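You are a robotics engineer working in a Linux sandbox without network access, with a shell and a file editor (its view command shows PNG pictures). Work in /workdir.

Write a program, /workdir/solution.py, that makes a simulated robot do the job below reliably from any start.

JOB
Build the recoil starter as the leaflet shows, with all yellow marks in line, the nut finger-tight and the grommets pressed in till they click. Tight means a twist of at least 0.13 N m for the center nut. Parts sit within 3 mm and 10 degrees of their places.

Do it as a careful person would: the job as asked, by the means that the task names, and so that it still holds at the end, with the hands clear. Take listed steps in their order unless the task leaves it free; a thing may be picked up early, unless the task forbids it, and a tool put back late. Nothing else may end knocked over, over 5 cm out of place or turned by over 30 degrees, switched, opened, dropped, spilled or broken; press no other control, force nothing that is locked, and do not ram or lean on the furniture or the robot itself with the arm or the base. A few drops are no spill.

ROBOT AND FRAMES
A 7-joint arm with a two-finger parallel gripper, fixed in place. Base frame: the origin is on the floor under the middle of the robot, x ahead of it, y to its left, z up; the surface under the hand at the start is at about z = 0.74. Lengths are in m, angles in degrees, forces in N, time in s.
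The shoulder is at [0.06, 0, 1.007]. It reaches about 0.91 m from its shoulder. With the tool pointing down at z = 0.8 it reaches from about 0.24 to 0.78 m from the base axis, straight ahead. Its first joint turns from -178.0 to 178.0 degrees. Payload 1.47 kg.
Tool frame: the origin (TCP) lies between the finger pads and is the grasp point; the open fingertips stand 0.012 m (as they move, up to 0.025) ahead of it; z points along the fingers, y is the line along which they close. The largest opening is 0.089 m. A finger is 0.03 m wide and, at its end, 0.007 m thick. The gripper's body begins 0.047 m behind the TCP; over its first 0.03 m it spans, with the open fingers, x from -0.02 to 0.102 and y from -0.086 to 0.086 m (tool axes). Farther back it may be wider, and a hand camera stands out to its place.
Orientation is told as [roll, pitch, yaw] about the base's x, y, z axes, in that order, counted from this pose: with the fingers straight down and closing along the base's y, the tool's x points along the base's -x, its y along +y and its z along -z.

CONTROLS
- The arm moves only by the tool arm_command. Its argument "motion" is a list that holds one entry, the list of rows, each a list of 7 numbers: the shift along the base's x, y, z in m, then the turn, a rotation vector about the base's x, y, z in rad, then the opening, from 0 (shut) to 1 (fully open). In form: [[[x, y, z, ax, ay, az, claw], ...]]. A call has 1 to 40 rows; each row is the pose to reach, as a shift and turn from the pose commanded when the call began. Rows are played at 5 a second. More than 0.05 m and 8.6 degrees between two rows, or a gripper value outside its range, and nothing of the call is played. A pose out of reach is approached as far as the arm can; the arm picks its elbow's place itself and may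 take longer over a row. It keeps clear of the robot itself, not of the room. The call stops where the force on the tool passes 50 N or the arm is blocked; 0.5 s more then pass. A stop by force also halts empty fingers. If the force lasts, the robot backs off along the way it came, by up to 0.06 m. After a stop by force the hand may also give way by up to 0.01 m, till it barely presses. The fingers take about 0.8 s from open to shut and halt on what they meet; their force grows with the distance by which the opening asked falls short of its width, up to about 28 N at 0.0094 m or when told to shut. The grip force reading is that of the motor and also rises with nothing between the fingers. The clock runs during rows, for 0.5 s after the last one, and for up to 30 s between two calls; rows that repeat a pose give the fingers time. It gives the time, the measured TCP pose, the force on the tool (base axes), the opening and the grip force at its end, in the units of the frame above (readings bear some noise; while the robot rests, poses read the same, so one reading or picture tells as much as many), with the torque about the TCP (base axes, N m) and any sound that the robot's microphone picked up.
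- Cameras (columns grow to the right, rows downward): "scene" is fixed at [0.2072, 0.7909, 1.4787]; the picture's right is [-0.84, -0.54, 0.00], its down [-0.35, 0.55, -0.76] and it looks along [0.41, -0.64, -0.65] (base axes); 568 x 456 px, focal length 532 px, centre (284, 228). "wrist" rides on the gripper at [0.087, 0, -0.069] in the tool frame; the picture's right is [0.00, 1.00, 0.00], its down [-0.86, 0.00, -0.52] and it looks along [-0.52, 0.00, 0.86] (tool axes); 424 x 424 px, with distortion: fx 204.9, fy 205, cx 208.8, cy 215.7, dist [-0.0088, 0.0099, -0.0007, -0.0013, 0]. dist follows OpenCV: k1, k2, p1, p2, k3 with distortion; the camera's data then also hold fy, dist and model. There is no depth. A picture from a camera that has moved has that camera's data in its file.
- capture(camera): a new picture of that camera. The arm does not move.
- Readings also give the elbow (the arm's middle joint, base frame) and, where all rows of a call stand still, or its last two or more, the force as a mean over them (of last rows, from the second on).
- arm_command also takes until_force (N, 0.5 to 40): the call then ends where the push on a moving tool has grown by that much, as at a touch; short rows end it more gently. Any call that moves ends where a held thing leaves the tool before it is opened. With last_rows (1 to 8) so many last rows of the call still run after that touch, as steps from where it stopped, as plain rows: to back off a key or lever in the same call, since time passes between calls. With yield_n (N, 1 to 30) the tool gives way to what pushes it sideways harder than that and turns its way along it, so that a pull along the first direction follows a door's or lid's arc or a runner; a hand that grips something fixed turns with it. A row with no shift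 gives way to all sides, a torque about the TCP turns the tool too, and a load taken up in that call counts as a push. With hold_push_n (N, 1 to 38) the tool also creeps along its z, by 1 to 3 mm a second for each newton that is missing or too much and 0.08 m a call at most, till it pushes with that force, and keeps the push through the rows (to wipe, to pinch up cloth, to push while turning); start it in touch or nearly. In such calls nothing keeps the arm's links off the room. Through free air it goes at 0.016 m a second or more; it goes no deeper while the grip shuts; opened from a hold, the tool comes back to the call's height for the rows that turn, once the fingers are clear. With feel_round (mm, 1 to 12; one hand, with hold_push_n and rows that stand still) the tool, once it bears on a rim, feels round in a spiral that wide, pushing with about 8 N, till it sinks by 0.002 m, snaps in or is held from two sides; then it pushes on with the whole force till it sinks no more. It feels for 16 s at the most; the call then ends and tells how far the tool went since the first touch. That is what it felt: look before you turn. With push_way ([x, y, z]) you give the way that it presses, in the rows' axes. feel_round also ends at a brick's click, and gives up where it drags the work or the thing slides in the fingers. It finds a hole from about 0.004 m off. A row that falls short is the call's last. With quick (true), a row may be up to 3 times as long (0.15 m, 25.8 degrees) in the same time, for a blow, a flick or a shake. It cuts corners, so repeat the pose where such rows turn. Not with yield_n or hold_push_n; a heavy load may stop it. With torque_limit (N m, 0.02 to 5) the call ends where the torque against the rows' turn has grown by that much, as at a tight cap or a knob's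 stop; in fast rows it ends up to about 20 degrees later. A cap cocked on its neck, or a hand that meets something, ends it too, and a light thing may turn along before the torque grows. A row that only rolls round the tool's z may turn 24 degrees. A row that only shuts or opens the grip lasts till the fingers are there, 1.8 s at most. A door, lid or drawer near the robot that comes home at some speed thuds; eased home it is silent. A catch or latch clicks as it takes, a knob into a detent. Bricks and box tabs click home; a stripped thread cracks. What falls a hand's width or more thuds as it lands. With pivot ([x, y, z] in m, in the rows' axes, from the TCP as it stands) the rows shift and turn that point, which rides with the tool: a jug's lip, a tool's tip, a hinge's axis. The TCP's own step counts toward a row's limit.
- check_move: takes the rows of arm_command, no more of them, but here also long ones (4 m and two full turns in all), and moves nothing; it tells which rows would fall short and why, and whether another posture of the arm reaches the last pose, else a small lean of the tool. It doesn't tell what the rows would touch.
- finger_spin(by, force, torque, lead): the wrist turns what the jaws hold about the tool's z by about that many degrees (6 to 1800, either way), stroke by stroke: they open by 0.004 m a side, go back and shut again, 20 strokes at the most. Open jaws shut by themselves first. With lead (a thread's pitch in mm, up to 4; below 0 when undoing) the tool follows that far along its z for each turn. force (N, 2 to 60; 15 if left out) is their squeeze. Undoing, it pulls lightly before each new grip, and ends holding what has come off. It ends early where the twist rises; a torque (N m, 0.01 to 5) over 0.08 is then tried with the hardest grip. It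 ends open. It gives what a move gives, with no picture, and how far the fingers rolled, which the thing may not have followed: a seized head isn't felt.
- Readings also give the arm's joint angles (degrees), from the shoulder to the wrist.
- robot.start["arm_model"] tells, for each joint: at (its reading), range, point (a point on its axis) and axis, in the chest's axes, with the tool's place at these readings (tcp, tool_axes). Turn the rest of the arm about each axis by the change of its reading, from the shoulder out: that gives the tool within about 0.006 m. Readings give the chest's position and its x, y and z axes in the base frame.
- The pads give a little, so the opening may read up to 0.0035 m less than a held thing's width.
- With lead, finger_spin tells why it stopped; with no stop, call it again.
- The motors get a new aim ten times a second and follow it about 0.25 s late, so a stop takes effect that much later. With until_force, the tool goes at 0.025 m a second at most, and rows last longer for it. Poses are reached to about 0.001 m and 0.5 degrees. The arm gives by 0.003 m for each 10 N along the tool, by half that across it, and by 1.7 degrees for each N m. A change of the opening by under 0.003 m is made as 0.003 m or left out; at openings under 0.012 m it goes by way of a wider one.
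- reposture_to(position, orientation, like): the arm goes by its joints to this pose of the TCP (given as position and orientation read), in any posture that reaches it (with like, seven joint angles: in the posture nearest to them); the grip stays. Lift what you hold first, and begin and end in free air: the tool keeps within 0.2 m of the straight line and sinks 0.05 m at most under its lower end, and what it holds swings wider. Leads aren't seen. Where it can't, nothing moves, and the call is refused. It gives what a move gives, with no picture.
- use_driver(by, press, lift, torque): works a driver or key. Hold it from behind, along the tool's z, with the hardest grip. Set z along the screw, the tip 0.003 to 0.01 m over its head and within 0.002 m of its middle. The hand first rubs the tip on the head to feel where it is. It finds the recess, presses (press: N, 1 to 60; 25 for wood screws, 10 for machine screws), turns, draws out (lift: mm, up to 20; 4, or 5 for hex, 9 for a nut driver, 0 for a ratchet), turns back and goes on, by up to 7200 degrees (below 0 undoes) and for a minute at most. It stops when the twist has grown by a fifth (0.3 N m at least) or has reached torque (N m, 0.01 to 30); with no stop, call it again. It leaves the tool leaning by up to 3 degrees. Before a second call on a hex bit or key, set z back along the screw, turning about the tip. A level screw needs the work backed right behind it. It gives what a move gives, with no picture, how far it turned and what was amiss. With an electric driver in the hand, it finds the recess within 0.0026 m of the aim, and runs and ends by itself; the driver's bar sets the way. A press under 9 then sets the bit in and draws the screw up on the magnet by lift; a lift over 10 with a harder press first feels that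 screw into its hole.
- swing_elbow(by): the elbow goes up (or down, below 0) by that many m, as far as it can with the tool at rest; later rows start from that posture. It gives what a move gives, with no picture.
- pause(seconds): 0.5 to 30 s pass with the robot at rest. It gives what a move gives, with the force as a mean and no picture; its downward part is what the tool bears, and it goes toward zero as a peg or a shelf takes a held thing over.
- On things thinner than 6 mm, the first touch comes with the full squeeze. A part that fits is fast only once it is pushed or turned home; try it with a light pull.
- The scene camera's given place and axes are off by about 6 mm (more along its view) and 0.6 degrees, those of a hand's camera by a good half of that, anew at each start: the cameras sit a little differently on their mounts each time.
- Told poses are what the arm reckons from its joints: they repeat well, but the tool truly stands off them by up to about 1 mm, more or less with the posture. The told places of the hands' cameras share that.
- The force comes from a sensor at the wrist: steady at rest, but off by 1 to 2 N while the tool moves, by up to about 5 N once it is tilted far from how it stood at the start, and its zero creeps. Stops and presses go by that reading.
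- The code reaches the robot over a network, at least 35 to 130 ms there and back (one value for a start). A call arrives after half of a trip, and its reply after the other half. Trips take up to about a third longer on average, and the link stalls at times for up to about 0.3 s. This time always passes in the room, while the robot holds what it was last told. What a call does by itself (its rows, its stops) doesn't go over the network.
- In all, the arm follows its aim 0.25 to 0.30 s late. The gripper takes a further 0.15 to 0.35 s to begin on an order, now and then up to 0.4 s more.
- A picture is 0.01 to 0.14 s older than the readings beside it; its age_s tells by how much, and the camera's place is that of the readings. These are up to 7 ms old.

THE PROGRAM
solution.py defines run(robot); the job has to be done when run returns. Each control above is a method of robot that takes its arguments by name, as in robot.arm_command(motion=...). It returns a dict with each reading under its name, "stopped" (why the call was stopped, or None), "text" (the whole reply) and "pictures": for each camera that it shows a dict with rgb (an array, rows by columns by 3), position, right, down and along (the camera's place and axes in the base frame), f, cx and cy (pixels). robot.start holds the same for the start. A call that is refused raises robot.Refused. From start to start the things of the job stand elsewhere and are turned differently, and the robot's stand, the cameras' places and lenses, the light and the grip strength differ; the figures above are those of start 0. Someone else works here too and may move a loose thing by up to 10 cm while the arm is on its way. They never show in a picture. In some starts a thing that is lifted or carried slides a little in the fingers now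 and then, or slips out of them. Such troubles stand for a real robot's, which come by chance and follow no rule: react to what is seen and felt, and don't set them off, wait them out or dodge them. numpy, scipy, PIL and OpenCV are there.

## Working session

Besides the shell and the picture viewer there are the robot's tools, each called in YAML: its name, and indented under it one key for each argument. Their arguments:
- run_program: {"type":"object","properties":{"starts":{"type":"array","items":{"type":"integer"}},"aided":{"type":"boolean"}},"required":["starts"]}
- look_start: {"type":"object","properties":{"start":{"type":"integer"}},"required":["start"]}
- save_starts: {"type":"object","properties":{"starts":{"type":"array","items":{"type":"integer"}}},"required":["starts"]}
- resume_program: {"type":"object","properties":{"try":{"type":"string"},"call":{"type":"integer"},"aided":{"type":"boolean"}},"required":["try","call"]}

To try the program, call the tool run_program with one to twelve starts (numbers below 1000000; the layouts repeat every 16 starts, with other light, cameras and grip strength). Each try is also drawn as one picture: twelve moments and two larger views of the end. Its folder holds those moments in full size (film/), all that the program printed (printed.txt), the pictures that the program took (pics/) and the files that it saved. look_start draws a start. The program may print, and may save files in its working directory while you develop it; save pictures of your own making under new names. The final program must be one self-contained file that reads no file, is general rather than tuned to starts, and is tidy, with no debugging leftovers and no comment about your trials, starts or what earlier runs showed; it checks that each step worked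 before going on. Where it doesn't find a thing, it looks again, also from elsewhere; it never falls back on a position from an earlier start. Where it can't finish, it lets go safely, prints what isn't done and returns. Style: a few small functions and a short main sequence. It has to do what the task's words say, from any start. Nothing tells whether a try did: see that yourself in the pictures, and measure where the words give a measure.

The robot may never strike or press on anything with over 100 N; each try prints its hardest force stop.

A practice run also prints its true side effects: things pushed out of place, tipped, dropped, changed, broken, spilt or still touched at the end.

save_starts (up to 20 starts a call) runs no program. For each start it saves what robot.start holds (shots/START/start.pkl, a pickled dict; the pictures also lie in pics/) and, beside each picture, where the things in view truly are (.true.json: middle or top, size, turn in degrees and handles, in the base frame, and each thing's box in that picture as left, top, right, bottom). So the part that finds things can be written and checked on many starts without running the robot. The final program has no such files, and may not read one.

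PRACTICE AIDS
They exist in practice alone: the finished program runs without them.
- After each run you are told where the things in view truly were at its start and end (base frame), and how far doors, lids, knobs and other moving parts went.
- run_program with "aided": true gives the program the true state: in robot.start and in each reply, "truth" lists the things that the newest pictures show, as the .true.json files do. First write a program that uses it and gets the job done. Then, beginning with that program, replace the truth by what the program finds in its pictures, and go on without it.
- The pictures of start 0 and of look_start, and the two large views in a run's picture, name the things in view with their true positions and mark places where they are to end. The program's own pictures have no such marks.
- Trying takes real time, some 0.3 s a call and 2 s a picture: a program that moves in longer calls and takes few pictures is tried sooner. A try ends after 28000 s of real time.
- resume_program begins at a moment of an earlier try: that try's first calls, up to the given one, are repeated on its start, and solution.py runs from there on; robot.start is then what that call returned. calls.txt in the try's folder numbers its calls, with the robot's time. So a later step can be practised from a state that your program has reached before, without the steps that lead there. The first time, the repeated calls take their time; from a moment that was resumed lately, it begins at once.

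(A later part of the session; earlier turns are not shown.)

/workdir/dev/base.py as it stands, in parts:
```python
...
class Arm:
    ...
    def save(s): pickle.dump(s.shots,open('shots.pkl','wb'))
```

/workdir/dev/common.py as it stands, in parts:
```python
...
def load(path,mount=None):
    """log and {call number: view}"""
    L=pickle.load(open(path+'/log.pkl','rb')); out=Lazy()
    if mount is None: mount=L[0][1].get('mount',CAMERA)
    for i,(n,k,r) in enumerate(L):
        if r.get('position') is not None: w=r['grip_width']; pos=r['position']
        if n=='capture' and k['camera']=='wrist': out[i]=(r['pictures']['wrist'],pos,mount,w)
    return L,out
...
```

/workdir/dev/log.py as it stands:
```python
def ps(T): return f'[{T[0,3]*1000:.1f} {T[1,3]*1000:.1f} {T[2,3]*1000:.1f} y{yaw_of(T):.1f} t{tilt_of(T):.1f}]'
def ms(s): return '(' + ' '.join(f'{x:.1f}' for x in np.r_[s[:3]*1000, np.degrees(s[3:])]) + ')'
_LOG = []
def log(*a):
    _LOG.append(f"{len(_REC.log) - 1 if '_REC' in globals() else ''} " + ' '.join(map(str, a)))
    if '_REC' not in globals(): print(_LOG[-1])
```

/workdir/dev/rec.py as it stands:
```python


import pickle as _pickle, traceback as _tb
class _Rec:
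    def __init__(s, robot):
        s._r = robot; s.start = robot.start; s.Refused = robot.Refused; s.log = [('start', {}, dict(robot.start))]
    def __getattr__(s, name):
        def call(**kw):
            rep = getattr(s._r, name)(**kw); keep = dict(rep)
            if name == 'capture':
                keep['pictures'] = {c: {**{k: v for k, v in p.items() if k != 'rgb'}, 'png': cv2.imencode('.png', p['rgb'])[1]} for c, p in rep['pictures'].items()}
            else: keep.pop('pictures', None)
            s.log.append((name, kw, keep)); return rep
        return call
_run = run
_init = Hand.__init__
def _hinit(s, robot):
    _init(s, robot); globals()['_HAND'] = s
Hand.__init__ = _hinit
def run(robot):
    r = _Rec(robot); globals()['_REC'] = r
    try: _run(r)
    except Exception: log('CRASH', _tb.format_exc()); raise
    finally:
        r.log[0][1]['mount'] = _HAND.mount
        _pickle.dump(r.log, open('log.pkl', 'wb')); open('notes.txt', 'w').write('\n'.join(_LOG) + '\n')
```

```bash
cd /workdir && sed -n 900,1330p solution.py
```

```text
    @property
    def pose(self):
        """Where the seat is now."""
        return self.carrier.seen @ np.linalg.inv(self.carrier.place) @ self.place if self.carrier else self.place


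@dataclass
class Site:
    """What is known of the surroundings of a part that is to be gripped."""
    obstacles: np.ndarray
    failed: list                # grips that did not take
    above: View = None

    def failures(self, pose):
        return sum(gap(pose, grip) < 0.025 for grip in self.failed)

    def crowding(self, part, grip, coloured=0.0):
        """How much the picture shows where the fingertips would go."""
        points = np.array([(x * MM, side * (part.width / 2 + y * MM), reach_of_tips(part.width))
                           for x in range(-16, 17) for y in range(3, 14) for side in (1, -1)])
        return np.sqrt(np.mean(self.above.clutter(apply(grip, points), coloured) ** 2))

    def overlap(self, part, grip):
        """How deep the open fingers would stand in an obstacle."""
        x, y, z = apply(np.linalg.inv(grip), self.obstacles).T
        aside, behind = abs(y) - part.width / 2, reach_of_tips(part.width) - z
        outside = PLAY + np.interp(behind, [0, 0.03, 0.045], [0.008, 0.012, 0.045])
        return max(0, np.min([0.016 - abs(x), aside, outside - aside, behind / 2], axis=0).max())

    def cost(self, part, grip, shift):
        """What speaks against a grip: obstacles, failures of its like, a hold by the corners and a turned wrist."""
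        repeats = sum((grip[:3, 1] @ old[:3, 1]) ** 4 / (1 + (gap(grip, old) / 0.012) ** 2) for old in self.failed)
        twist = abs(wrap(yaw_of(grip) - bearing(grip[:3, 3])))
        return 25 * self.overlap(part, grip) + 0.06 * repeats + abs(shift) / 2 + 0.00004 * twist


def grip_pose(part, pose, yaw, tilt, shift):
    """The tool's pose at the part, with the fingers shifted along their width."""
    axes, lean = pointing(yaw, tilt), np.radians(tilt)
    tips = pose[:3, 3] + turn("z", yaw) @ [shift * np.cos(lean), 0, part.tips + 15 * MM * abs(np.sin(lean))]
    return frame(tips - reach_of_tips(part.width) * axes[:, 2], axes)


def grips(part, pose):
    """The yaws and shifts with which the part can be held. One that leans is taken from its low side."""
    shifts = (0, -10 * MM, 10 * MM) if part is WASHER else (0,)
    if tilt_of(pose) > LEANING:
        downhill = np.degrees(np.arctan2(pose[1, 2], pose[0, 2]))
        return [(downhill, shifts[-1]), (downhill + 180, -shifts[-1])]
    if part.period and part is not PULLEY:
        return [(yaw_of(pose) + yaw, 0) for yaw in range(0, 360, 60 if part is NUT else 180)]
    return [(bearing(pose[:3, 3]) + yaw, shift) for yaw in range(-90, 91, 10) for shift in shifts]


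def in_reach(grip):
    return reachable(grip) and reachable(raised(grip, 0.1))


def seated_tool(held, seat):
    """The tool's pose that puts the held part in its seat, or None if the arm can't do that."""
    side = bearing(seat.pose[:3, 3])
    poses = turned(seat.pose, [0] if seat.part.period == 360 else range(0, 360, 5))
    tools = [tool for tool in poses @ np.linalg.inv(held) if reachable(tool) and reachable(raised(tool, 0.07))]
    return min(tools, key=lambda tool: abs(wrap(yaw_of(tool) - side)), default=None)


def plan_grip(seat, site):
    """The best grip that reaches both the part and its seat. A washer that is off its bar takes leaning fingers."""
    part, pose, plans = seat.part, seat.seen, []
    lying = part is WASHER and site.failures(pose) and tilt_of(pose) < LEANING
    for yaw, shift in grips(part, pose):
        for tilt in range(14 if lying else 0, 46):
            tool = grip_pose(part, pose, yaw, tilt, 13 * MM if lying else shift or min(1, tilt / 12) * CORNER)
            if in_reach(tool):
                if site.overlap(part, tool) < 3 * MM and seated_tool(np.linalg.inv(tool) @ pose, seat) is not None:
                    cost = site.crowding(part, grip_pose(part, pose, yaw, 0, shift)) + site.cost(part, tool, shift)
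                    plans.append((cost + 0.002 * tilt, tool))
                break
    if not plans:
        site.failed += [pose] * 2
        raise Trouble(f"the {part.name} can't be gripped as it lies")
    return min(plans, key=lambda plan: plan[0])[1]


def holds(hand, part):
    return -part.leeway < hand.width - part.width < part.leeway - MM


def hover(hand, part, grip):
    hand.claw = min(1, (part.width + 2 * PLAY) / WIDEST)
    hand.travel(raised(grip, max(HOVER, CLEAR - grip[2, 3])), CLEAR)
    hand.feel(raised(grip, HOVER))


def grasp(hand, part, grip, site):
    """Go down to the grip and shut the fingers; a grip that does not take is added to the failed ones."""
    site.failed.append(grip)
    hand.go(raised(grip, max(HOVER - 5 * MM, hand.aim[2, 3] - grip[2, 3])), step=0.01)
    if not hand.feel(grip):
        if hand.pose[2, 3] - grip[2, 3] > max(2.5 * MM, 2 * MM - part.tips):
            raise Trouble(f"something is in the way of the fingers at the {part.name}")
        if part is WASHER and tilt_of(grip) < 170:
            hand.press(8)
    hand.open_to(part.width - 12 * MM)
    if not holds(hand, part):
        raise Trouble(f"the {part.name} was missed")
    site.failed.pop()


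def pick(hand, seat, site):
    """Grip the part that was seen from above. Gives its pose in the tool's frame."""
    part, views = seat.part, [site.above]
    grip = raised(plan_grip(seat, site), max(0, TABLE - seat.seen[2, 3]))
    for _ in range(2):
        hover(hand, part, grip)
        views.append(hand.look())
        seat.seen = triangulate(part, seat.seen, views)
        grip = plan_grip(seat, site)
        if abs(wrap(yaw_of(grip) - yaw_of(hand.pose))) < 25 and tilt_of(seat.seen) < LEANING:
            break
    grasp(hand, part, grip, site)
    held = np.linalg.inv(hand.look().tool) @ seat.seen
    held[1, 3] = 0
    return held


def release(hand, part):
    hand.open_to(part.width + 2 * PLAY - 2 * MM)
    hand.move(raised(hand.aim, HOVER), step=0.01)


# ---------------------------------------------------------------- righting a part that has fallen

LEANS = (-35, 63)   # the tilts of the tool at which the camera and the wrist still clear the table
HOLDS = [(0, 0), (0, -CORNER)] + [(tilt, np.copysign(CORNER, tilt)) for tilt in (-35, -20, -10, 0, 10, 20, 30, 45, 58)]


def lump_at(part, pose, yaw):
    """The part as the fingers meet it at this yaw, the place that their tips have to reach at the least,
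    and how askew they touch it."""
    points, closing = apply(pose, part.body[:, 0]), turn("z", yaw)[:, 1]
    handle = points[part.body[:, 0, 2] > part.tips - MM]
    across = handle @ closing
    touches = [handle[abs(across - end) < 0.7 * MM] for end in (across.min(), across.max())]
    left, right = (touch.mean(axis=0) for touch in touches)
    place = (left + right) / 2
    tips = max(points[:, 2].min() + 1.5 * MM, min(left[2], right[2]) - 7 * MM)
    place[2] = min(touch[:, 2].max() for touch in touches) - 4.5 * MM
    lump = replace(part, width=np.ptp(across), tips=tips - place[2], leeway=min(8 * MM, 0.4 * np.ptp(across)))
    return lump, level(place), angle_between(right - left, closing)


def set_down_pose(part, held, width, spot):
    """The tool's pose that sets the held part on the spot as upright as can be, and how far it falls from there."""
    tilt = 20 + wrap(np.degrees(np.arctan2(held[0, 2], -held[2, 2])) - 20)
    tool = frame([0, 0, 0], pointing(bearing(spot), np.clip(tilt, *LEANS)))
    foot = apply(tool @ held, part.body[:, 0])[:, 2].min()
    lowest = min(foot, *apply(tool, np.array([(x, 0, reach_of_tips(width)) for x in (-0.015, 0.015)]))[:, 2])
    return frame(spot - apply(tool @ held, part.middle) * [1, 1, 0] - lowest * UP) @ tool, foot - lowest


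def plan_righting(part, pose, site, spot):
    """The best grip for a part in any attitude, and the part as the fingers meet it."""
    in_the_open, side, plans = gap(pose, level(spot)) < 0.06, bearing(pose[:3, 3]), []
    far_lean = np.interp(gap(pose, level(SHOULDER)), [0.64, 0.74], [0, 30])
    approach = -pose[:3, 2] if LEANING < tilt_of(pose) < 35 else pointing(side, far_lean)[:, 2]
    for yaw in range(0, 360, 5):
        lump, place, askew = lump_at(part, pose, yaw)
        for tilt, shift in HOLDS:
            grip = grip_pose(lump, place, yaw, tilt, shift)
            if in_reach(grip) and (tilt > LEANS[0] or in_the_open and abs(wrap(yaw - side)) < 45):
                held = np.linalg.inv(grip) @ pose
                tool, fall = set_down_pose(part, held, lump.width, spot)
                cost = (site.crowding(lump, grip, 0.1) + site.cost(lump, grip, shift) + (lump.width > 0.07)
                        + 0.003 * max(0, askew - 8) + 2 * fall
                        + tilt_of(tool @ held) * (0.004 if in_the_open else 0.0006)
                        + angle_between(grip[:3, 2], approach) * (0.0002 if in_the_open else 0.002))
                plans.append((cost, grip, lump))
    if not plans:
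        raise Trouble(f"the {part.name} lies out of reach")
    return min(plans, key=lambda plan: plan[0])[1:]


def right(hand, part, pose, site, spot):
    """Bring a part to the spot and turn it toward upright. Gives the pose in which it was let go."""
    grip, lump = plan_righting(part, pose, site, spot)
    try:
        hover(hand, lump, grip)
        grasp(hand, lump, grip, site)
        held = np.linalg.inv(hand.pose) @ pose
        tool, _ = set_down_pose(part, held, lump.width, spot)
        hand.go(raised(hand.aim, 0.015), step=0.005)
        hand.travel(raised(tool, 0.025), HIGH - 0.02 if gap(grip, tool) > 0.08 else CLEAR - 0.03, step=0.025)
        hand.feel(raised(tool, -5 * MM), force=3)
        return hand.pose @ held
    finally:
        release(hand, lump)


def recover(hand, bench, seat, site):
    """Look for a part after a mishap, and right it if it lies badly. Gives its pose and a picture, or None."""
    part, spot = seat.part, None
    found = bench.find_stray(part, seat.seen)
    for _ in range(6):
        if found is None:
            return None
        seat.seen, site.above = found
        stuck = site.failures(seat.seen) >= (4 if part is WASHER else 2)
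        if tilt_of(seat.seen) < (30 if part.two_sided else 10) and not stuck:
            return level(seat.seen[:3, 3], yaw_of(seat.seen)), site.above
        spot = bench.free_spot() if spot is None else spot
        seat.seen = right(hand, part, seat.seen, site, spot)
        found = bench.find_stray(part, seat.seen)
    raise Trouble(f"the {part.name} could not be turned upright")


# ---------------------------------------------------------------- fitting a part

def regard(hand, part, held):
    """The part's pose in the tool's frame, measured anew in case it has slid down or turned in the fingers."""
    view = hand.look()
    pose = view.tool @ held
    twists, slides = range(-8, 9, 2) if part.period else [0], np.outer(np.arange(-10, 5), MM * UP)
    guess = match(part.shape, turned(pose, twists), slides, view)
    slid, share = fit(part.shape, guess, [view], (2, 5) if part.period else (2,))
    if not holds(hand, part) or share < 0.15:
        raise Trouble(f"the {part.name} does not sit right in the fingers")
    return np.linalg.inv(view.tool) @ slid


def height_over(hand, held, seat):
    return (hand.pose @ held)[2, 3] - seat.pose[2, 3]


def carry(hand, held, seat):
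    """Lift the part and bring it over its seat."""
    hand.go(raised(hand.aim, 0.015), step=0.005)
    tool = seated_tool(held, seat)
    if tool is None:
        raise Trouble(f"the {seat.part.name} can't be brought to its seat as it is held")
    hand.travel(raised(tool, seat.entry + 0.012), tool[2, 3] - seat.pose[2, 3] + CLEAR - 0.022, step=0.025)


def lower(hand, held, seat):
    """Let the part down into its seat, feeling for it where it catches. Gives its pose in the tool's frame."""
    part = seat.part
    for twist in [0] if seat.carrier else [0, 3, -3]:
        held = regard(hand, part, held)
        yaw = yaw_of(seat.pose) + twist if part.period == 360 else yaw_of(hand.pose @ held)
        tool = level(seat.pose[:3, 3], yaw) @ np.linalg.inv(held)
        hand.go(raised(tool, seat.entry + 5 * MM), step=0.01)
        hand.feel(raised(tool, 2 * MM if seat.carrier else -4 * MM))    # a push would rock the carrier
        for _ in range(2):
            if height_over(hand, held, seat) > seat.slack - MM:
                hand.press(8, feel_round=4)
        if part is GROMMET and height_over(hand, held, seat) < seat.slack and not hand.latched:
            hand.feel(raised(hand.aim, -0.03), force=34, step=MM)
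        if not holds(hand, part):
            raise Trouble(f"the {part.name} left the fingers")
        if height_over(hand, held, seat) < seat.slack and (hand.latched or part is not GROMMET):
            return held
        hand.go(raised(hand.aim, seat.entry + 8 * MM - height_over(hand, held, seat)), step=0.005)
    raise Trouble(f"the {part.name} does not go into its seat")


def align(hand, held, seat):
    """With the pawl on its pin, turn the pulley back in line with the marks."""
    pose = hand.pose @ held
    if gap(pose, seat.place) > MM:
        hand.feel(raised(seat.place, pose[2, 3] - seat.place[2, 3]) @ np.linalg.inv(held))


def tighten(hand, held, seat):
    """Spin the nut down till it is tight, with the tool's axis on that of the stud."""
    nut = hand.pose @ held
    if np.linalg.norm(held[:2, 3]) > 2 * MM or tilt_of(hand.pose) < 178:
        hand.open_to(NUT.width + 2 * PLAY)
        hand.go(grip_pose(NUT, nut, yaw_of(hand.pose), 0, 0), step=0.005)
        held = np.linalg.inv(hand.pose) @ nut
    for _ in range(7):
        reply = hand.note(hand.robot.finger_spin(by=1800, force=15, torque=0.2, lead=1.25))
        if reply["stopped"]:
            break
    if "torque asked" not in str(reply["stopped"]) or height_over(hand, held, seat) > 4 * MM:
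        raise Trouble("the center nut did not come tight")


def review(hand, seat):
    """A picture of the seat from above, which also tells how the pulley has turned if it is or carries the seat."""
    hand.claw, pulley = 1.0, seat.carrier or seat
    hand.travel(raised(overhead(seat.pose[:3, 3] * [1, 1, 0] + (TABLE + 0.025) * UP), 0.01), CLEAR)
    view = hand.look()
    if pulley.part is PULLEY:
        pose = match(PULLEY.shape, turned(pulley.seen, range(-30, 31)), square(MM), view)
        pulley.seen = fit(PULLEY.shape, pose, [view], FLAT)[0]
    return view


def in_place(seat):
    """Whether the part was last seen in its seat. The lugs beside the cassette's tab blur how that is turned."""
    error, play = step_between(seat.pose, seat.seen), {CASSETTE: 15, PULLEY: 7, PAWL: 7}.get(seat.part, 180)
    return np.linalg.norm(error[:3]) < 3.5 * MM and np.degrees(abs(error[5])) <= play


def check(hand, seat):
    """Make sure from two sides that the part sits in its seat."""
    part, aslant, above = seat.part, hand.look(), review(hand, seat)
    pose = best_turn(part.shape, part.period, seat.pose, square(0.002), [above])
    seat.seen, share = fit(part.shape, pose, [above, aslant], UPRIGHT)
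    if share < 0.35 or not in_place(seat):
        raise Trouble(f"the {part.name} is not in its seat")


def put_back(hand, source):
    """Set a held part down where it was taken."""
    height = max(source[2, 3] + 0.09, CLEAR)
    hand.move(raised(hand.aim, max(0, height - hand.aim[2, 3])), raised(source, height - source[2, 3]), step=0.025)
    hand.feel(source)


def build_in(hand, seat, site):
    """Take the part and fit it. The hand ends empty whatever happens."""
    part = seat.part
    try:
        held = pick(hand, seat, site)
        source = hand.aim
        try:
            if part is not NUT or gap(seat.seen, seat.pose) > 3 * MM:
                carry(hand, held, seat)
                held = lower(hand, held, seat)
        except Trouble:
            hand.open_to(part.width - 12 * MM)
            if holds(hand, part):
                put_back(hand, source)
            raise
        seat.seen = seat.pose
        if seat.carrier:
            align(hand, held, seat)
        if part is NUT:
            tighten(hand, held, seat)
    finally:
        release(hand, part)
    if part is GROMMET and not hand.latched:
        raise Trouble(f"the {part.name} sprang out again")
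    if part is not NUT:
        check(hand, seat)


def install(hand, bench, seat):
    """Find a part and build it in, starting afresh after each mishap."""
    part, site = seat.part, Site(bench.obstacles(), [])
    bench.begin(part)
    hand.latched = False
    for again in range(10):
        try:
            if again and seat.carrier:
                review(hand, seat)
            seat.seen, site.above = again and recover(hand, bench, seat, site) or bench.find(part, seat.seen)
            if part is NUT or not in_place(seat) or part is GROMMET and not hand.latched:
                build_in(hand, seat, site)
            bench.built.append(seat)
            return
        except Trouble as trouble:
            print(f"{part.name}: {trouble}")
    raise Trouble(f"the {part.name} could not be fitted")


def turn_pulley(hand, pose, by):
    """Drag the pulley round, with the shut fingers on its face between two pawls."""
    touches = [level([0, 0, 0], angle + 72) @ frame([0.06, 0, 13.4 * MM + reach_of_tips(0)], pointing(yaw))
               for angle in PIN_ANGLES for yaw in (-90, 90)]
    touch = min(pose @ touches, key=lambda touch: abs(wrap(yaw_of(touch) - bearing(pose[:3, 3]))))
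    hand.claw = 0.0
    hand.travel(raised(touch, HOVER), CLEAR)
    hand.feel(raised(touch, -4 * MM), force=3)
    arc = turned(pose, np.r_[[0] * 4, np.linspace(0, by, 12), by]) @ np.linalg.inv(pose) @ hand.aim
    hand.play(arc, hold_push_n=8, push_way=[0, 0, -1])
    hand.move(raised(hand.aim, HOVER), step=0.01)


def look_over(hand, bench):
    """Make sure that the later steps have left the pawls on their pins and the pulley's mark in line."""
    pawls = [seat for seat in bench.built if seat.carrier]
    pulley, tooth = pawls[0].carrier, np.array([(20, -1, 10), (25, -2, 10)]) * MM
    for _ in range(5):
        view = review(hand, pulley)
        if any(likeness(view.tints(view.project(apply(seat.pose, tooth))), AZURE).max() < 0.3 for seat in pawls):
            raise Trouble("a starter pawl has come off its pin")
        error = wrap(yaw_of(pulley.seen) - yaw_of(pulley.place))
        if abs(error) < 0.8 or all(gap(seat.pose, seat.place) < 1.5 * MM for seat in pawls):
            return
        turn_pulley(hand, pulley.seen, -error - np.sign(error))
    raise Trouble("the yellow marks could not be brought in line")


# ---------------------------------------------------------------- the job

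def seats(housing):
    """The seats of all parts, in the leaflet's order."""
    def on_post(part, height, slack=4.5 * MM):
        return Seat(part, raised(housing, height), STUD_TOP - height, slack)

    pulley = on_post(PULLEY, 12.3 * MM)
    pawls = [Seat(PAWL, pin @ level([PIN_RADIUS, 0, 0], 90), 9 * MM, carrier=pulley)
             for pin in turned(raised(pulley.place, 13 * MM), PIN_ANGLES)]
    grommets = [Seat(GROMMET, ear @ level([EAR_RADIUS, 0, 0]), 8 * MM)
                for ear in turned(raised(housing, RIM - 7.5 * MM), EAR_ANGLES)]
    return [on_post(CASSETTE, 0), pulley, *pawls, on_post(SPRING, 36.5 * MM), on_post(RETAINER, 39.3 * MM),
            on_post(WASHER, 49.2 * MM, 9.5 * MM), on_post(NUT, 51 * MM, 10 * MM), *grommets]


def run(robot):
    hand, left = Hand(robot), seats(np.eye(4))
    try:
        bench = Bench(hand)
        left = seats(bench.housing)
        while left:
            install(hand, bench, left[0])
            left.pop(0)
        look_over(hand, bench)
        print("The recoil starter is built.")
    except (Trouble, robot.Refused) as trouble:
        print(f"Stopped because {trouble}. Not fitted: {', '.join(seat.part.name for seat in left) or 'none'}.")
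    hand.rise(HIGH)
```

```bash
cd /workdir && grep -n -i "stop\|force" runs/030_start171/calls.txt | head -30; sed -n 1,12p runs/030_start171/calls.txt | cut -c1-220; ls runs/030_start171/pics | wc -l
```

```text
1 3.9 s reposture_to
2 5.9 s arm_command
3 6.0 s capture
4 9.6 s arm_command
5 9.7 s capture
6 12.6 s arm_command
7 12.7 s capture
8 15.3 s arm_command
9 15.3 s capture
10 19.2 s arm_command
11 19.2 s capture
12 23.0 s arm_command
290
```

View /workdir/runs/030_start171/film.png

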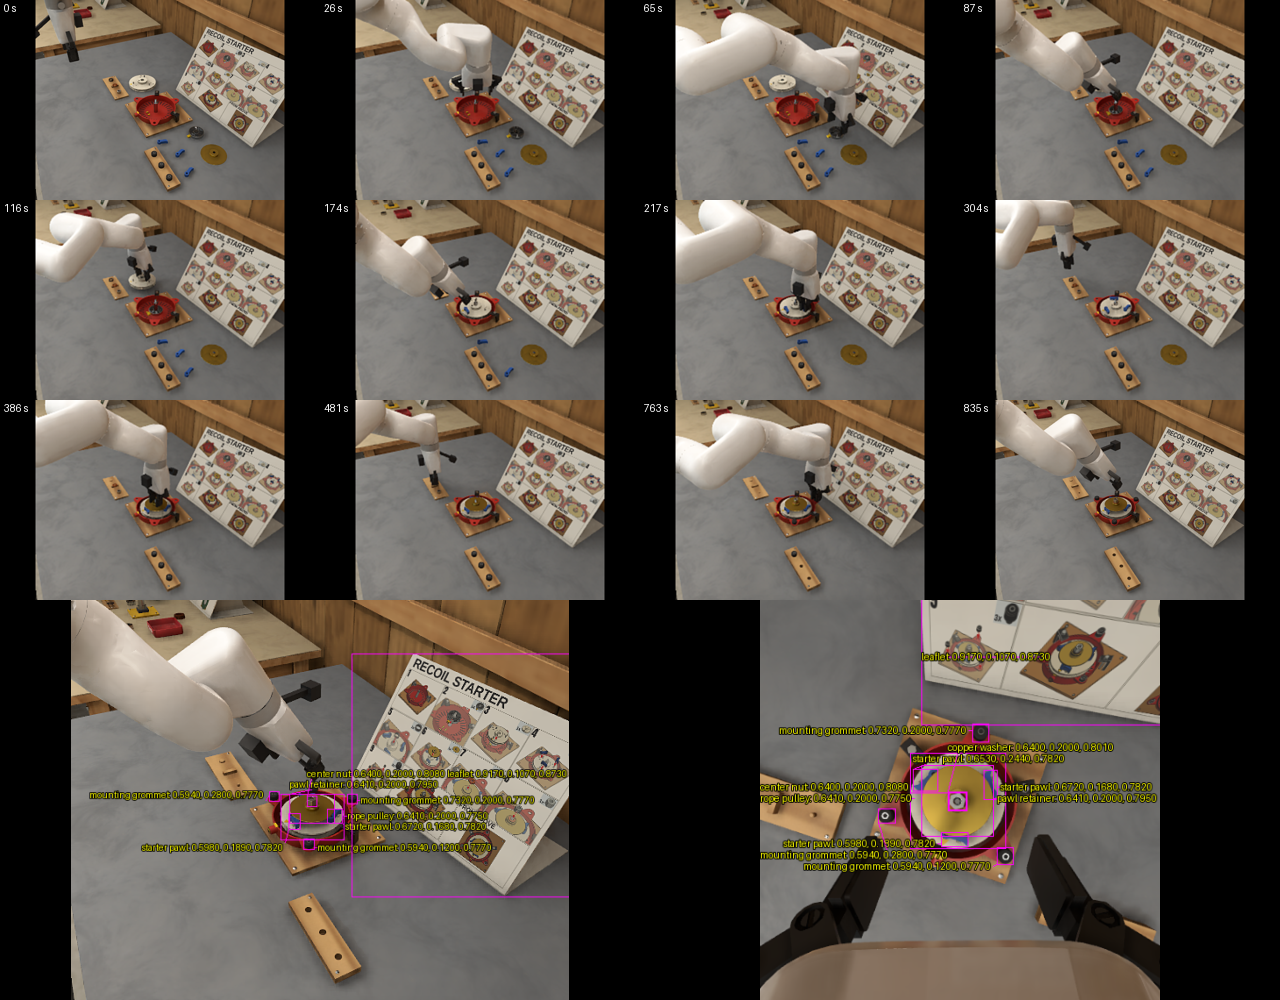

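```bash
cd /workdir && cat dev/mk.sh dev/final.sh; sed -n 230,330p runs/030_start171/calls.txt | paste - - - - | column -t; ls runs/030_start171/pics | grep png | tr '\n' ' '
```

```text
cd /workdir; cat dev/p[0-9]_*.py dev/log.py $1 dev/rec.py > solution.py; python3 -c "import solution"; wc -l solution.py
cd /workdir; cat dev/p[0-9]_*.py | grep -v '^ *log(' > solution.py; python3 -c "import solution"; wc -l solution.py; awk 'length>120{print FILENAME": "FNR": "length}' solution.py
000_scene.png 000_wrist.png 004_wrist.png 006_wrist.png 009_wrist.png 011_wrist.png 014_wrist.png 016_wrist.png 019_wrist.png 021_wrist.png 023_wrist.png 026_wrist.png 028_wrist.png 035_wrist.png 037_wrist.png 040_wrist.png 042_wrist.png 045_wrist.png 049_wrist.png 054_wrist.png 058_wrist.png 064_wrist.png 067_wrist.png 069_wrist.png 071_wrist.png 074_wrist.png 076_wrist.png 079_wrist.png 082_wrist.png 087_wrist.png 091_wrist.png 097_wrist.png 099_wrist.png 102_wrist.png 104_wrist.png 106_wrist.png 108_wrist.png 111_wrist.png 114_wrist.png 119_wrist.png 123_wrist.png 129_wrist.png 132_wrist.png 134_wrist.png 136_wrist.png 138_wrist.png 141_wrist.png 143_wrist.png 147_wrist.png 151_wrist.png 155_wrist.png 163_wrist.png 165_wrist.png 167_wrist.png 170_wrist.png 172_wrist.png 174_wrist.png 176_wrist.png 179_wrist.png 182_wrist.png 186_wrist.png 191_wrist.png 197_wrist.png 199_wrist.png 201_wrist.png 203_wrist.png 205_wrist.png 208_wrist.png 210_wrist.png 213_wrist.png 218_wrist.png 223_wrist.png 227_wrist.png 234_wrist.png 236_wrist.png 238_wrist.png 240_wrist.png 242_wrist.png 244_wrist.png 247_wrist.png 250_wrist.png 254_wrist.png 257_wrist.png 263_wrist.png 265_wrist.png 267_wrist.png 269_wrist.png 271_wrist.png 273_wrist.png 276_wrist.png 279_wrist.png 283_wrist.png 294_wrist.png 296_wrist.png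 298_wrist.png 300_wrist.png 303_wrist.png 305_wrist.png 307_wrist.png 309_wrist.png 312_wrist.png 316_wrist.png 320_wrist.png 325_wrist.png 327_wrist.png 329_wrist.png 331_wrist.png 333_wrist.png 335_wrist.png 338_wrist.png 341_wrist.png 345_wrist.png 348_wrist.png 360_wrist.png 362_wrist.png 364_wrist.png 366_wrist.png 368_wrist.png 371_wrist.png 375_wrist.png 378_wrist.png 385_wrist.png 387_wrist.png 389_wrist.png 391_wrist.png 393_wrist.png 395_wrist.png 397_wrist.png 400_wrist.png 404_wrist.png 407_wrist.png 414_wrist.png 416_wrist.png 418_wrist.png 420_wrist.png 422_wrist.png 424_wrist.png 426_wrist.png 429_wrist.png 433_wrist.png 437_wrist.png 443_wrist.png 445_wrist.png 447_wrist.png 453_wrist.png bash: column: command not found
```

```bash
cd /workdir && sed -n 232,300p runs/030_start171/calls.txt | paste - - - -; python3 - <<'E'
from PIL import Image, ImageDraw
import json
names='265 267 269 271 273 276 279 283 294 296 298 300 303 305 307 309 312 316 320 325'.split()
W=Image.new('RGB',(5*340,4*340))
for i,n in enumerate(names):
    im=Image.open(f'runs/030_start171/pics/{n}_wrist.png').resize((340,340))
    j=json.load(open(f'runs/030_start171/pics/{n}_wrist.json'))
    ImageDraw.Draw(im).text((4,4),n+' '+str([round(x,3) for x in j['position']]),fill=(255,255,0))
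    W.paste(im,((i%5)*340,(i//5)*340))
W.save('dev/k171.png')
print(j)
E
```

```text
232 398.5 s arm_command	233 398.6 s capture	234 400.8 s arm_command	235 400.8 s capture
236 406.8 s arm_command	237 406.9 s capture	238 411.0 s arm_command	239 414.2 s arm_command
240 414.2 s capture	241 416.5 s arm_command	242 418.5 s arm_command	243 420.1 s arm_command
244 420.2 s capture	245 422.0 s arm_command	246 423.6 s arm_command	247 424.7 s arm_command
248 425.9 s arm_command	249 427.1 s arm_command	250 428.0 s arm_command	251 429.6 s arm_command
252 431.4 s arm_command	253 435.9 s arm_command	254 436.0 s capture	255 438.2 s arm_command
256 438.2 s capture	257 440.4 s arm_command	258 440.5 s capture	259 442.7 s arm_command
260 442.8 s capture	261 456.0 s arm_command	262 456.1 s capture	263 458.9 s arm_command
264 459.0 s capture	265 461.6 s arm_command	266 461.6 s capture	267 464.2 s arm_command
268 464.3 s capture	269 470.4 s arm_command	270 473.2 s arm_command	271 473.3 s capture
272 475.4 s arm_command	273 477.8 s arm_command	274 479.6 s arm_command	275 479.6 s capture
276 481.4 s arm_command	277 485.4 s arm_command	278 485.5 s capture	279 486.7 s arm_command
280 488.4 s arm_command	281 490.0 s arm_command	282 491.8 s arm_command	283 491.9 s capture
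284 493.9 s arm_command	285 493.9 s capture	286 496.4 s arm_command	287 496.4 s capture
288 498.6 s arm_command	289 498.7 s capture	290 500.9 s arm_command	291 501.0 s capture
292 503.2 s arm_command	293 503.3 s capture	294 509.0 s arm_command	295 509.1 s capture
296 511.9 s arm_command	297 514.9 s arm_command	298 515.0 s capture	299 516.4 s arm_command
300 518.6 s arm_command			
{'position': [0.7236, 0.2267, 0.9243], 'right': [0.317, -0.9485, 0.0003], 'down': [-0.8113, -0.2709, 0.518], 'along': [-0.4912, -0.1645, -0.8554], 'f': 204.9, 'cx': 208.8, 'cy': 215.7, 'fy': 205.0, 'dist': [-0.0088, 0.0099, -0.0007, -0.0013, 0], 'model': 'radial', 'age_s': 0.022}
```

View /workdir/dev/k171.png

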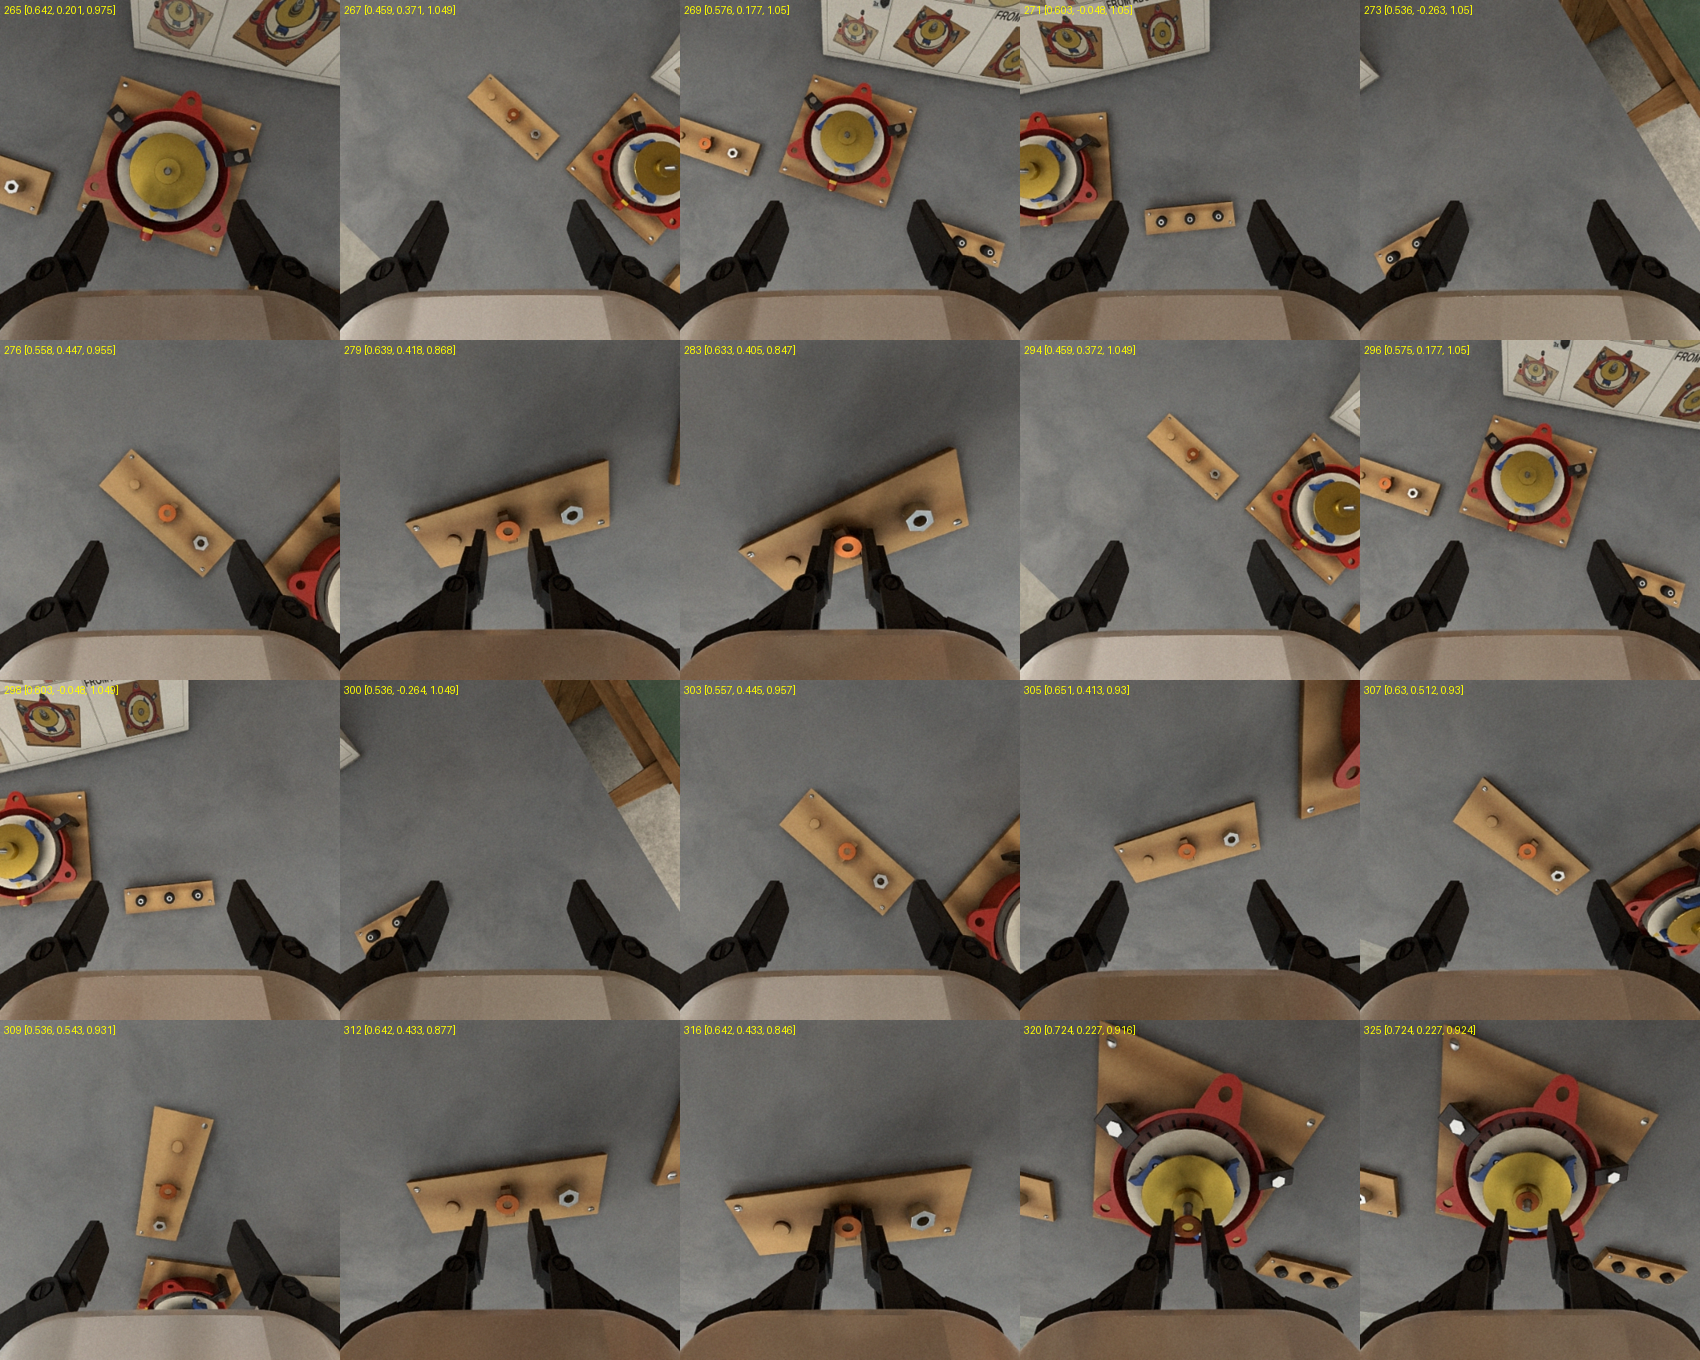

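```bash
cd /workdir && python3 - <<'E'
from PIL import Image, ImageDraw
import json
names='276 279 283 303 312 316'.split()
W=Image.new('RGB',(3*520,2*520))
for i,n in enumerate(names):
    im=Image.open(f'runs/030_start171/pics/{n}_wrist.png')
    cy={'276':215,'303':215,'279':238,'312':232}.get(n,255)
    im=im.crop((209-45,cy-45,209+45,cy+45)).resize((520,520),Image.BICUBIC)
    ImageDraw.Draw(im).text((4,4),n,fill=(255,255,0))
    W.paste(im,((i%3)*520,(i//3)*520))
W.save('dev/k171b.png')
E
cat dev/log.py dev/rec.py; grep -n 'log(' dev/p*.py | head -60; ls dev
```

```text
def ps(T): return f'[{T[0,3]*1000:.1f} {T[1,3]*1000:.1f} {T[2,3]*1000:.1f} y{yaw_of(T):.1f} t{tilt_of(T):.1f}]'
def ms(s): return '(' + ' '.join(f'{x:.1f}' for x in np.r_[s[:3]*1000, np.degrees(s[3:])]) + ')'
_LOG = []
def log(*a):
    _LOG.append(f"{len(_REC.log) - 1 if '_REC' in globals() else ''} " + ' '.join(map(str, a)))
    if '_REC' not in globals(): print(_LOG[-1])


import pickle as _pickle, traceback as _tb
class _Rec:
    def __init__(s, robot):
        s._r = robot; s.start = robot.start; s.Refused = robot.Refused; s.log = [('start', {}, dict(robot.start))]
    def __getattr__(s, name):
        def call(**kw):
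            rep = getattr(s._r, name)(**kw); keep = dict(rep)
            if name == 'capture':
                keep['pictures'] = {c: {**{k: v for k, v in p.items() if k != 'rgb'}, 'png': cv2.imencode('.png', p['rgb'])[1]} for c, p in rep['pictures'].items()}
            else: keep.pop('pictures', None)
            s.log.append((name, kw, keep)); return rep
        return call
_run = run
_init = Hand.__init__
def _hinit(s, robot):
    _init(s, robot); globals()['_HAND'] = s
Hand.__init__ = _hinit
def run(robot):
    r = _Rec(robot); globals()['_REC'] = r
    try: _run(r)
    except Exception: log('CRASH', _tb.format_exc()); raise
    finally:
        r.log[0][1]['mount'] = _HAND.mount
        _pickle.dump(r.log, open('log.pkl', 'wb')); open('notes.txt', 'w').write('\n'.join(_LOG) + '\n')
dev/p3_view.py:25:        grey = cv2.GaussianBlur(np.log(self.image.mean(axis=2) + 8), (0, 0), 0.8)
dev/p3_view.py:70:        logs = np.log((self.sample(pixels).clip(0) + 8) / (self.table + 8))
dev/p5_find.py:85:    log('cal', [round(f[1], 2) for f in fits], ms(step_between(CAMERA, hand.mount)), ps(housing))
dev/p5_find.py:108:    log('  tri', ps(pose), round(share, 2), 'lean', ps(leaning), round(better, 2))
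dev/p5_find.py:115:        log('  mirror', round(upright, 2), round(overturned, 2))
dev/p5_find.py:174:    log('  sides', [(round(tilt_of(p)), round(s, 2), round(score(marks, p, views), 2)) for p, s in fits])
dev/p5_find.py:223:            log('  seen', part.name, [(round(s, 2), ps(p)) for s, p in found])
dev/p5_find.py:251:        log('  changes', [(round(s, 2), np.round(p * 1000).astype(int).tolist()) for s, p in found])
dev/p5_find.py:265:            log('  stray', ps(pose), round(share, 2), 'untouched' if untouched else '')
dev/p5_find.py:283:        log('  mess', [(round(mess(s, 0.53, 0.11) ** .5 * 1000), round(mess(s, 0.51, 0.03) ** .5 * 1000)) for s in range(-40, 46, 5)])
dev/p6_steps.py:121:    log('  grip', ps(grip), f'w {hand.width} of {part.width:.4f}', ms(step_between(grip, hand.pose)))
dev/p6_steps.py:204:    log('  right', ps(grip), round(lump.width * 1000), round(lump.tips * 1000, 1))
dev/p6_steps.py:210:        log('  right ->', ps(tool), 'part', ps(tool @ held))
dev/p6_steps.py:214:        log('  right at', ms(step_between(tool, hand.pose)), hand.width, np.round(hand.reply['joint angles']).astype(int).tolist(), (hand.reply['stopped'] or '')[17:50])
dev/p6_steps.py:246:    log('  hand', hand.width, ms(step_between(pose, slid)), round(share, 2))
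dev/p6_steps.py:274:        log('  down', ms(step_between(tool, hand.pose)), hand.width, hand.reply['ft_force'], hand.reply.get('heard'))
dev/p6_steps.py:278:                log('  felt', ms(step_between(tool, hand.pose)), hand.width, hand.reply.get('heard'), hand.reply['stopped'][17:60] if hand.reply['stopped'] else None)
dev/p6_steps.py:281:            log('  press', ms(step_between(tool, hand.pose)), hand.width, hand.reply.get('heard'), hand.reply['ft_force'], (hand.reply['stopped'] or '')[:50])
dev/p6_steps.py:295:        log('  align', ms(step_between(seat.place, hand.pose @ held)), hand.reply['stopped'])
dev/p6_steps.py:307:        log('  spin', round(1000 * height_over(hand, held, seat), 1), reply.get('fingers rolled'), reply['stopped'], reply.get('heard'))
dev/p6_steps.py:322:        log('  pulley', ms(step_between(pulley.place, pulley.seen)))
dev/p6_steps.py:337:    log('  check', ms(step_between(seat.pose, seat.seen)), round(share, 2))
dev/p6_steps.py:360:            log('!! lost', ps(hand.pose), hand.width, hand.reply.get('heard'))
dev/p6_steps.py:384:        log('==', part.name, hand.reply['time_s'], np.round(hand.reply['joint angles']).astype(int).tolist())
dev/p6_steps.py:394:            log('!!', trouble, ps(hand.pose), hand.width, hand.reply.get('heard'))
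dev/p6_steps.py:407:    log('  drag', round(by, 1), ms(step_between(touch, hand.pose)), hand.reply['ft_force'])
dev/p6_steps.py:419:        log('  blue', [np.round(likeness(view.tints(view.project(apply(seat.pose, tooth))), AZURE), 2).tolist() for seat in pawls])
base.py
common.py
drop.py
drop2.py
ed.py
final.sh
k171.png
k171b.png
log.py
mk.sh
mont.py
p1_geom.py
p2_shapes.py
p3_view.py
p4_hand.py
p5_find.py
p6_steps.py
rec.py
rep.py
t_cal.py
t_cal2.py
t_end.py
t_right.py
t_stray.py
t_survey.py
t_tumble.py
truth.py
v1.py
v3
v3_solution.py
v5
v6
vis0.py
```

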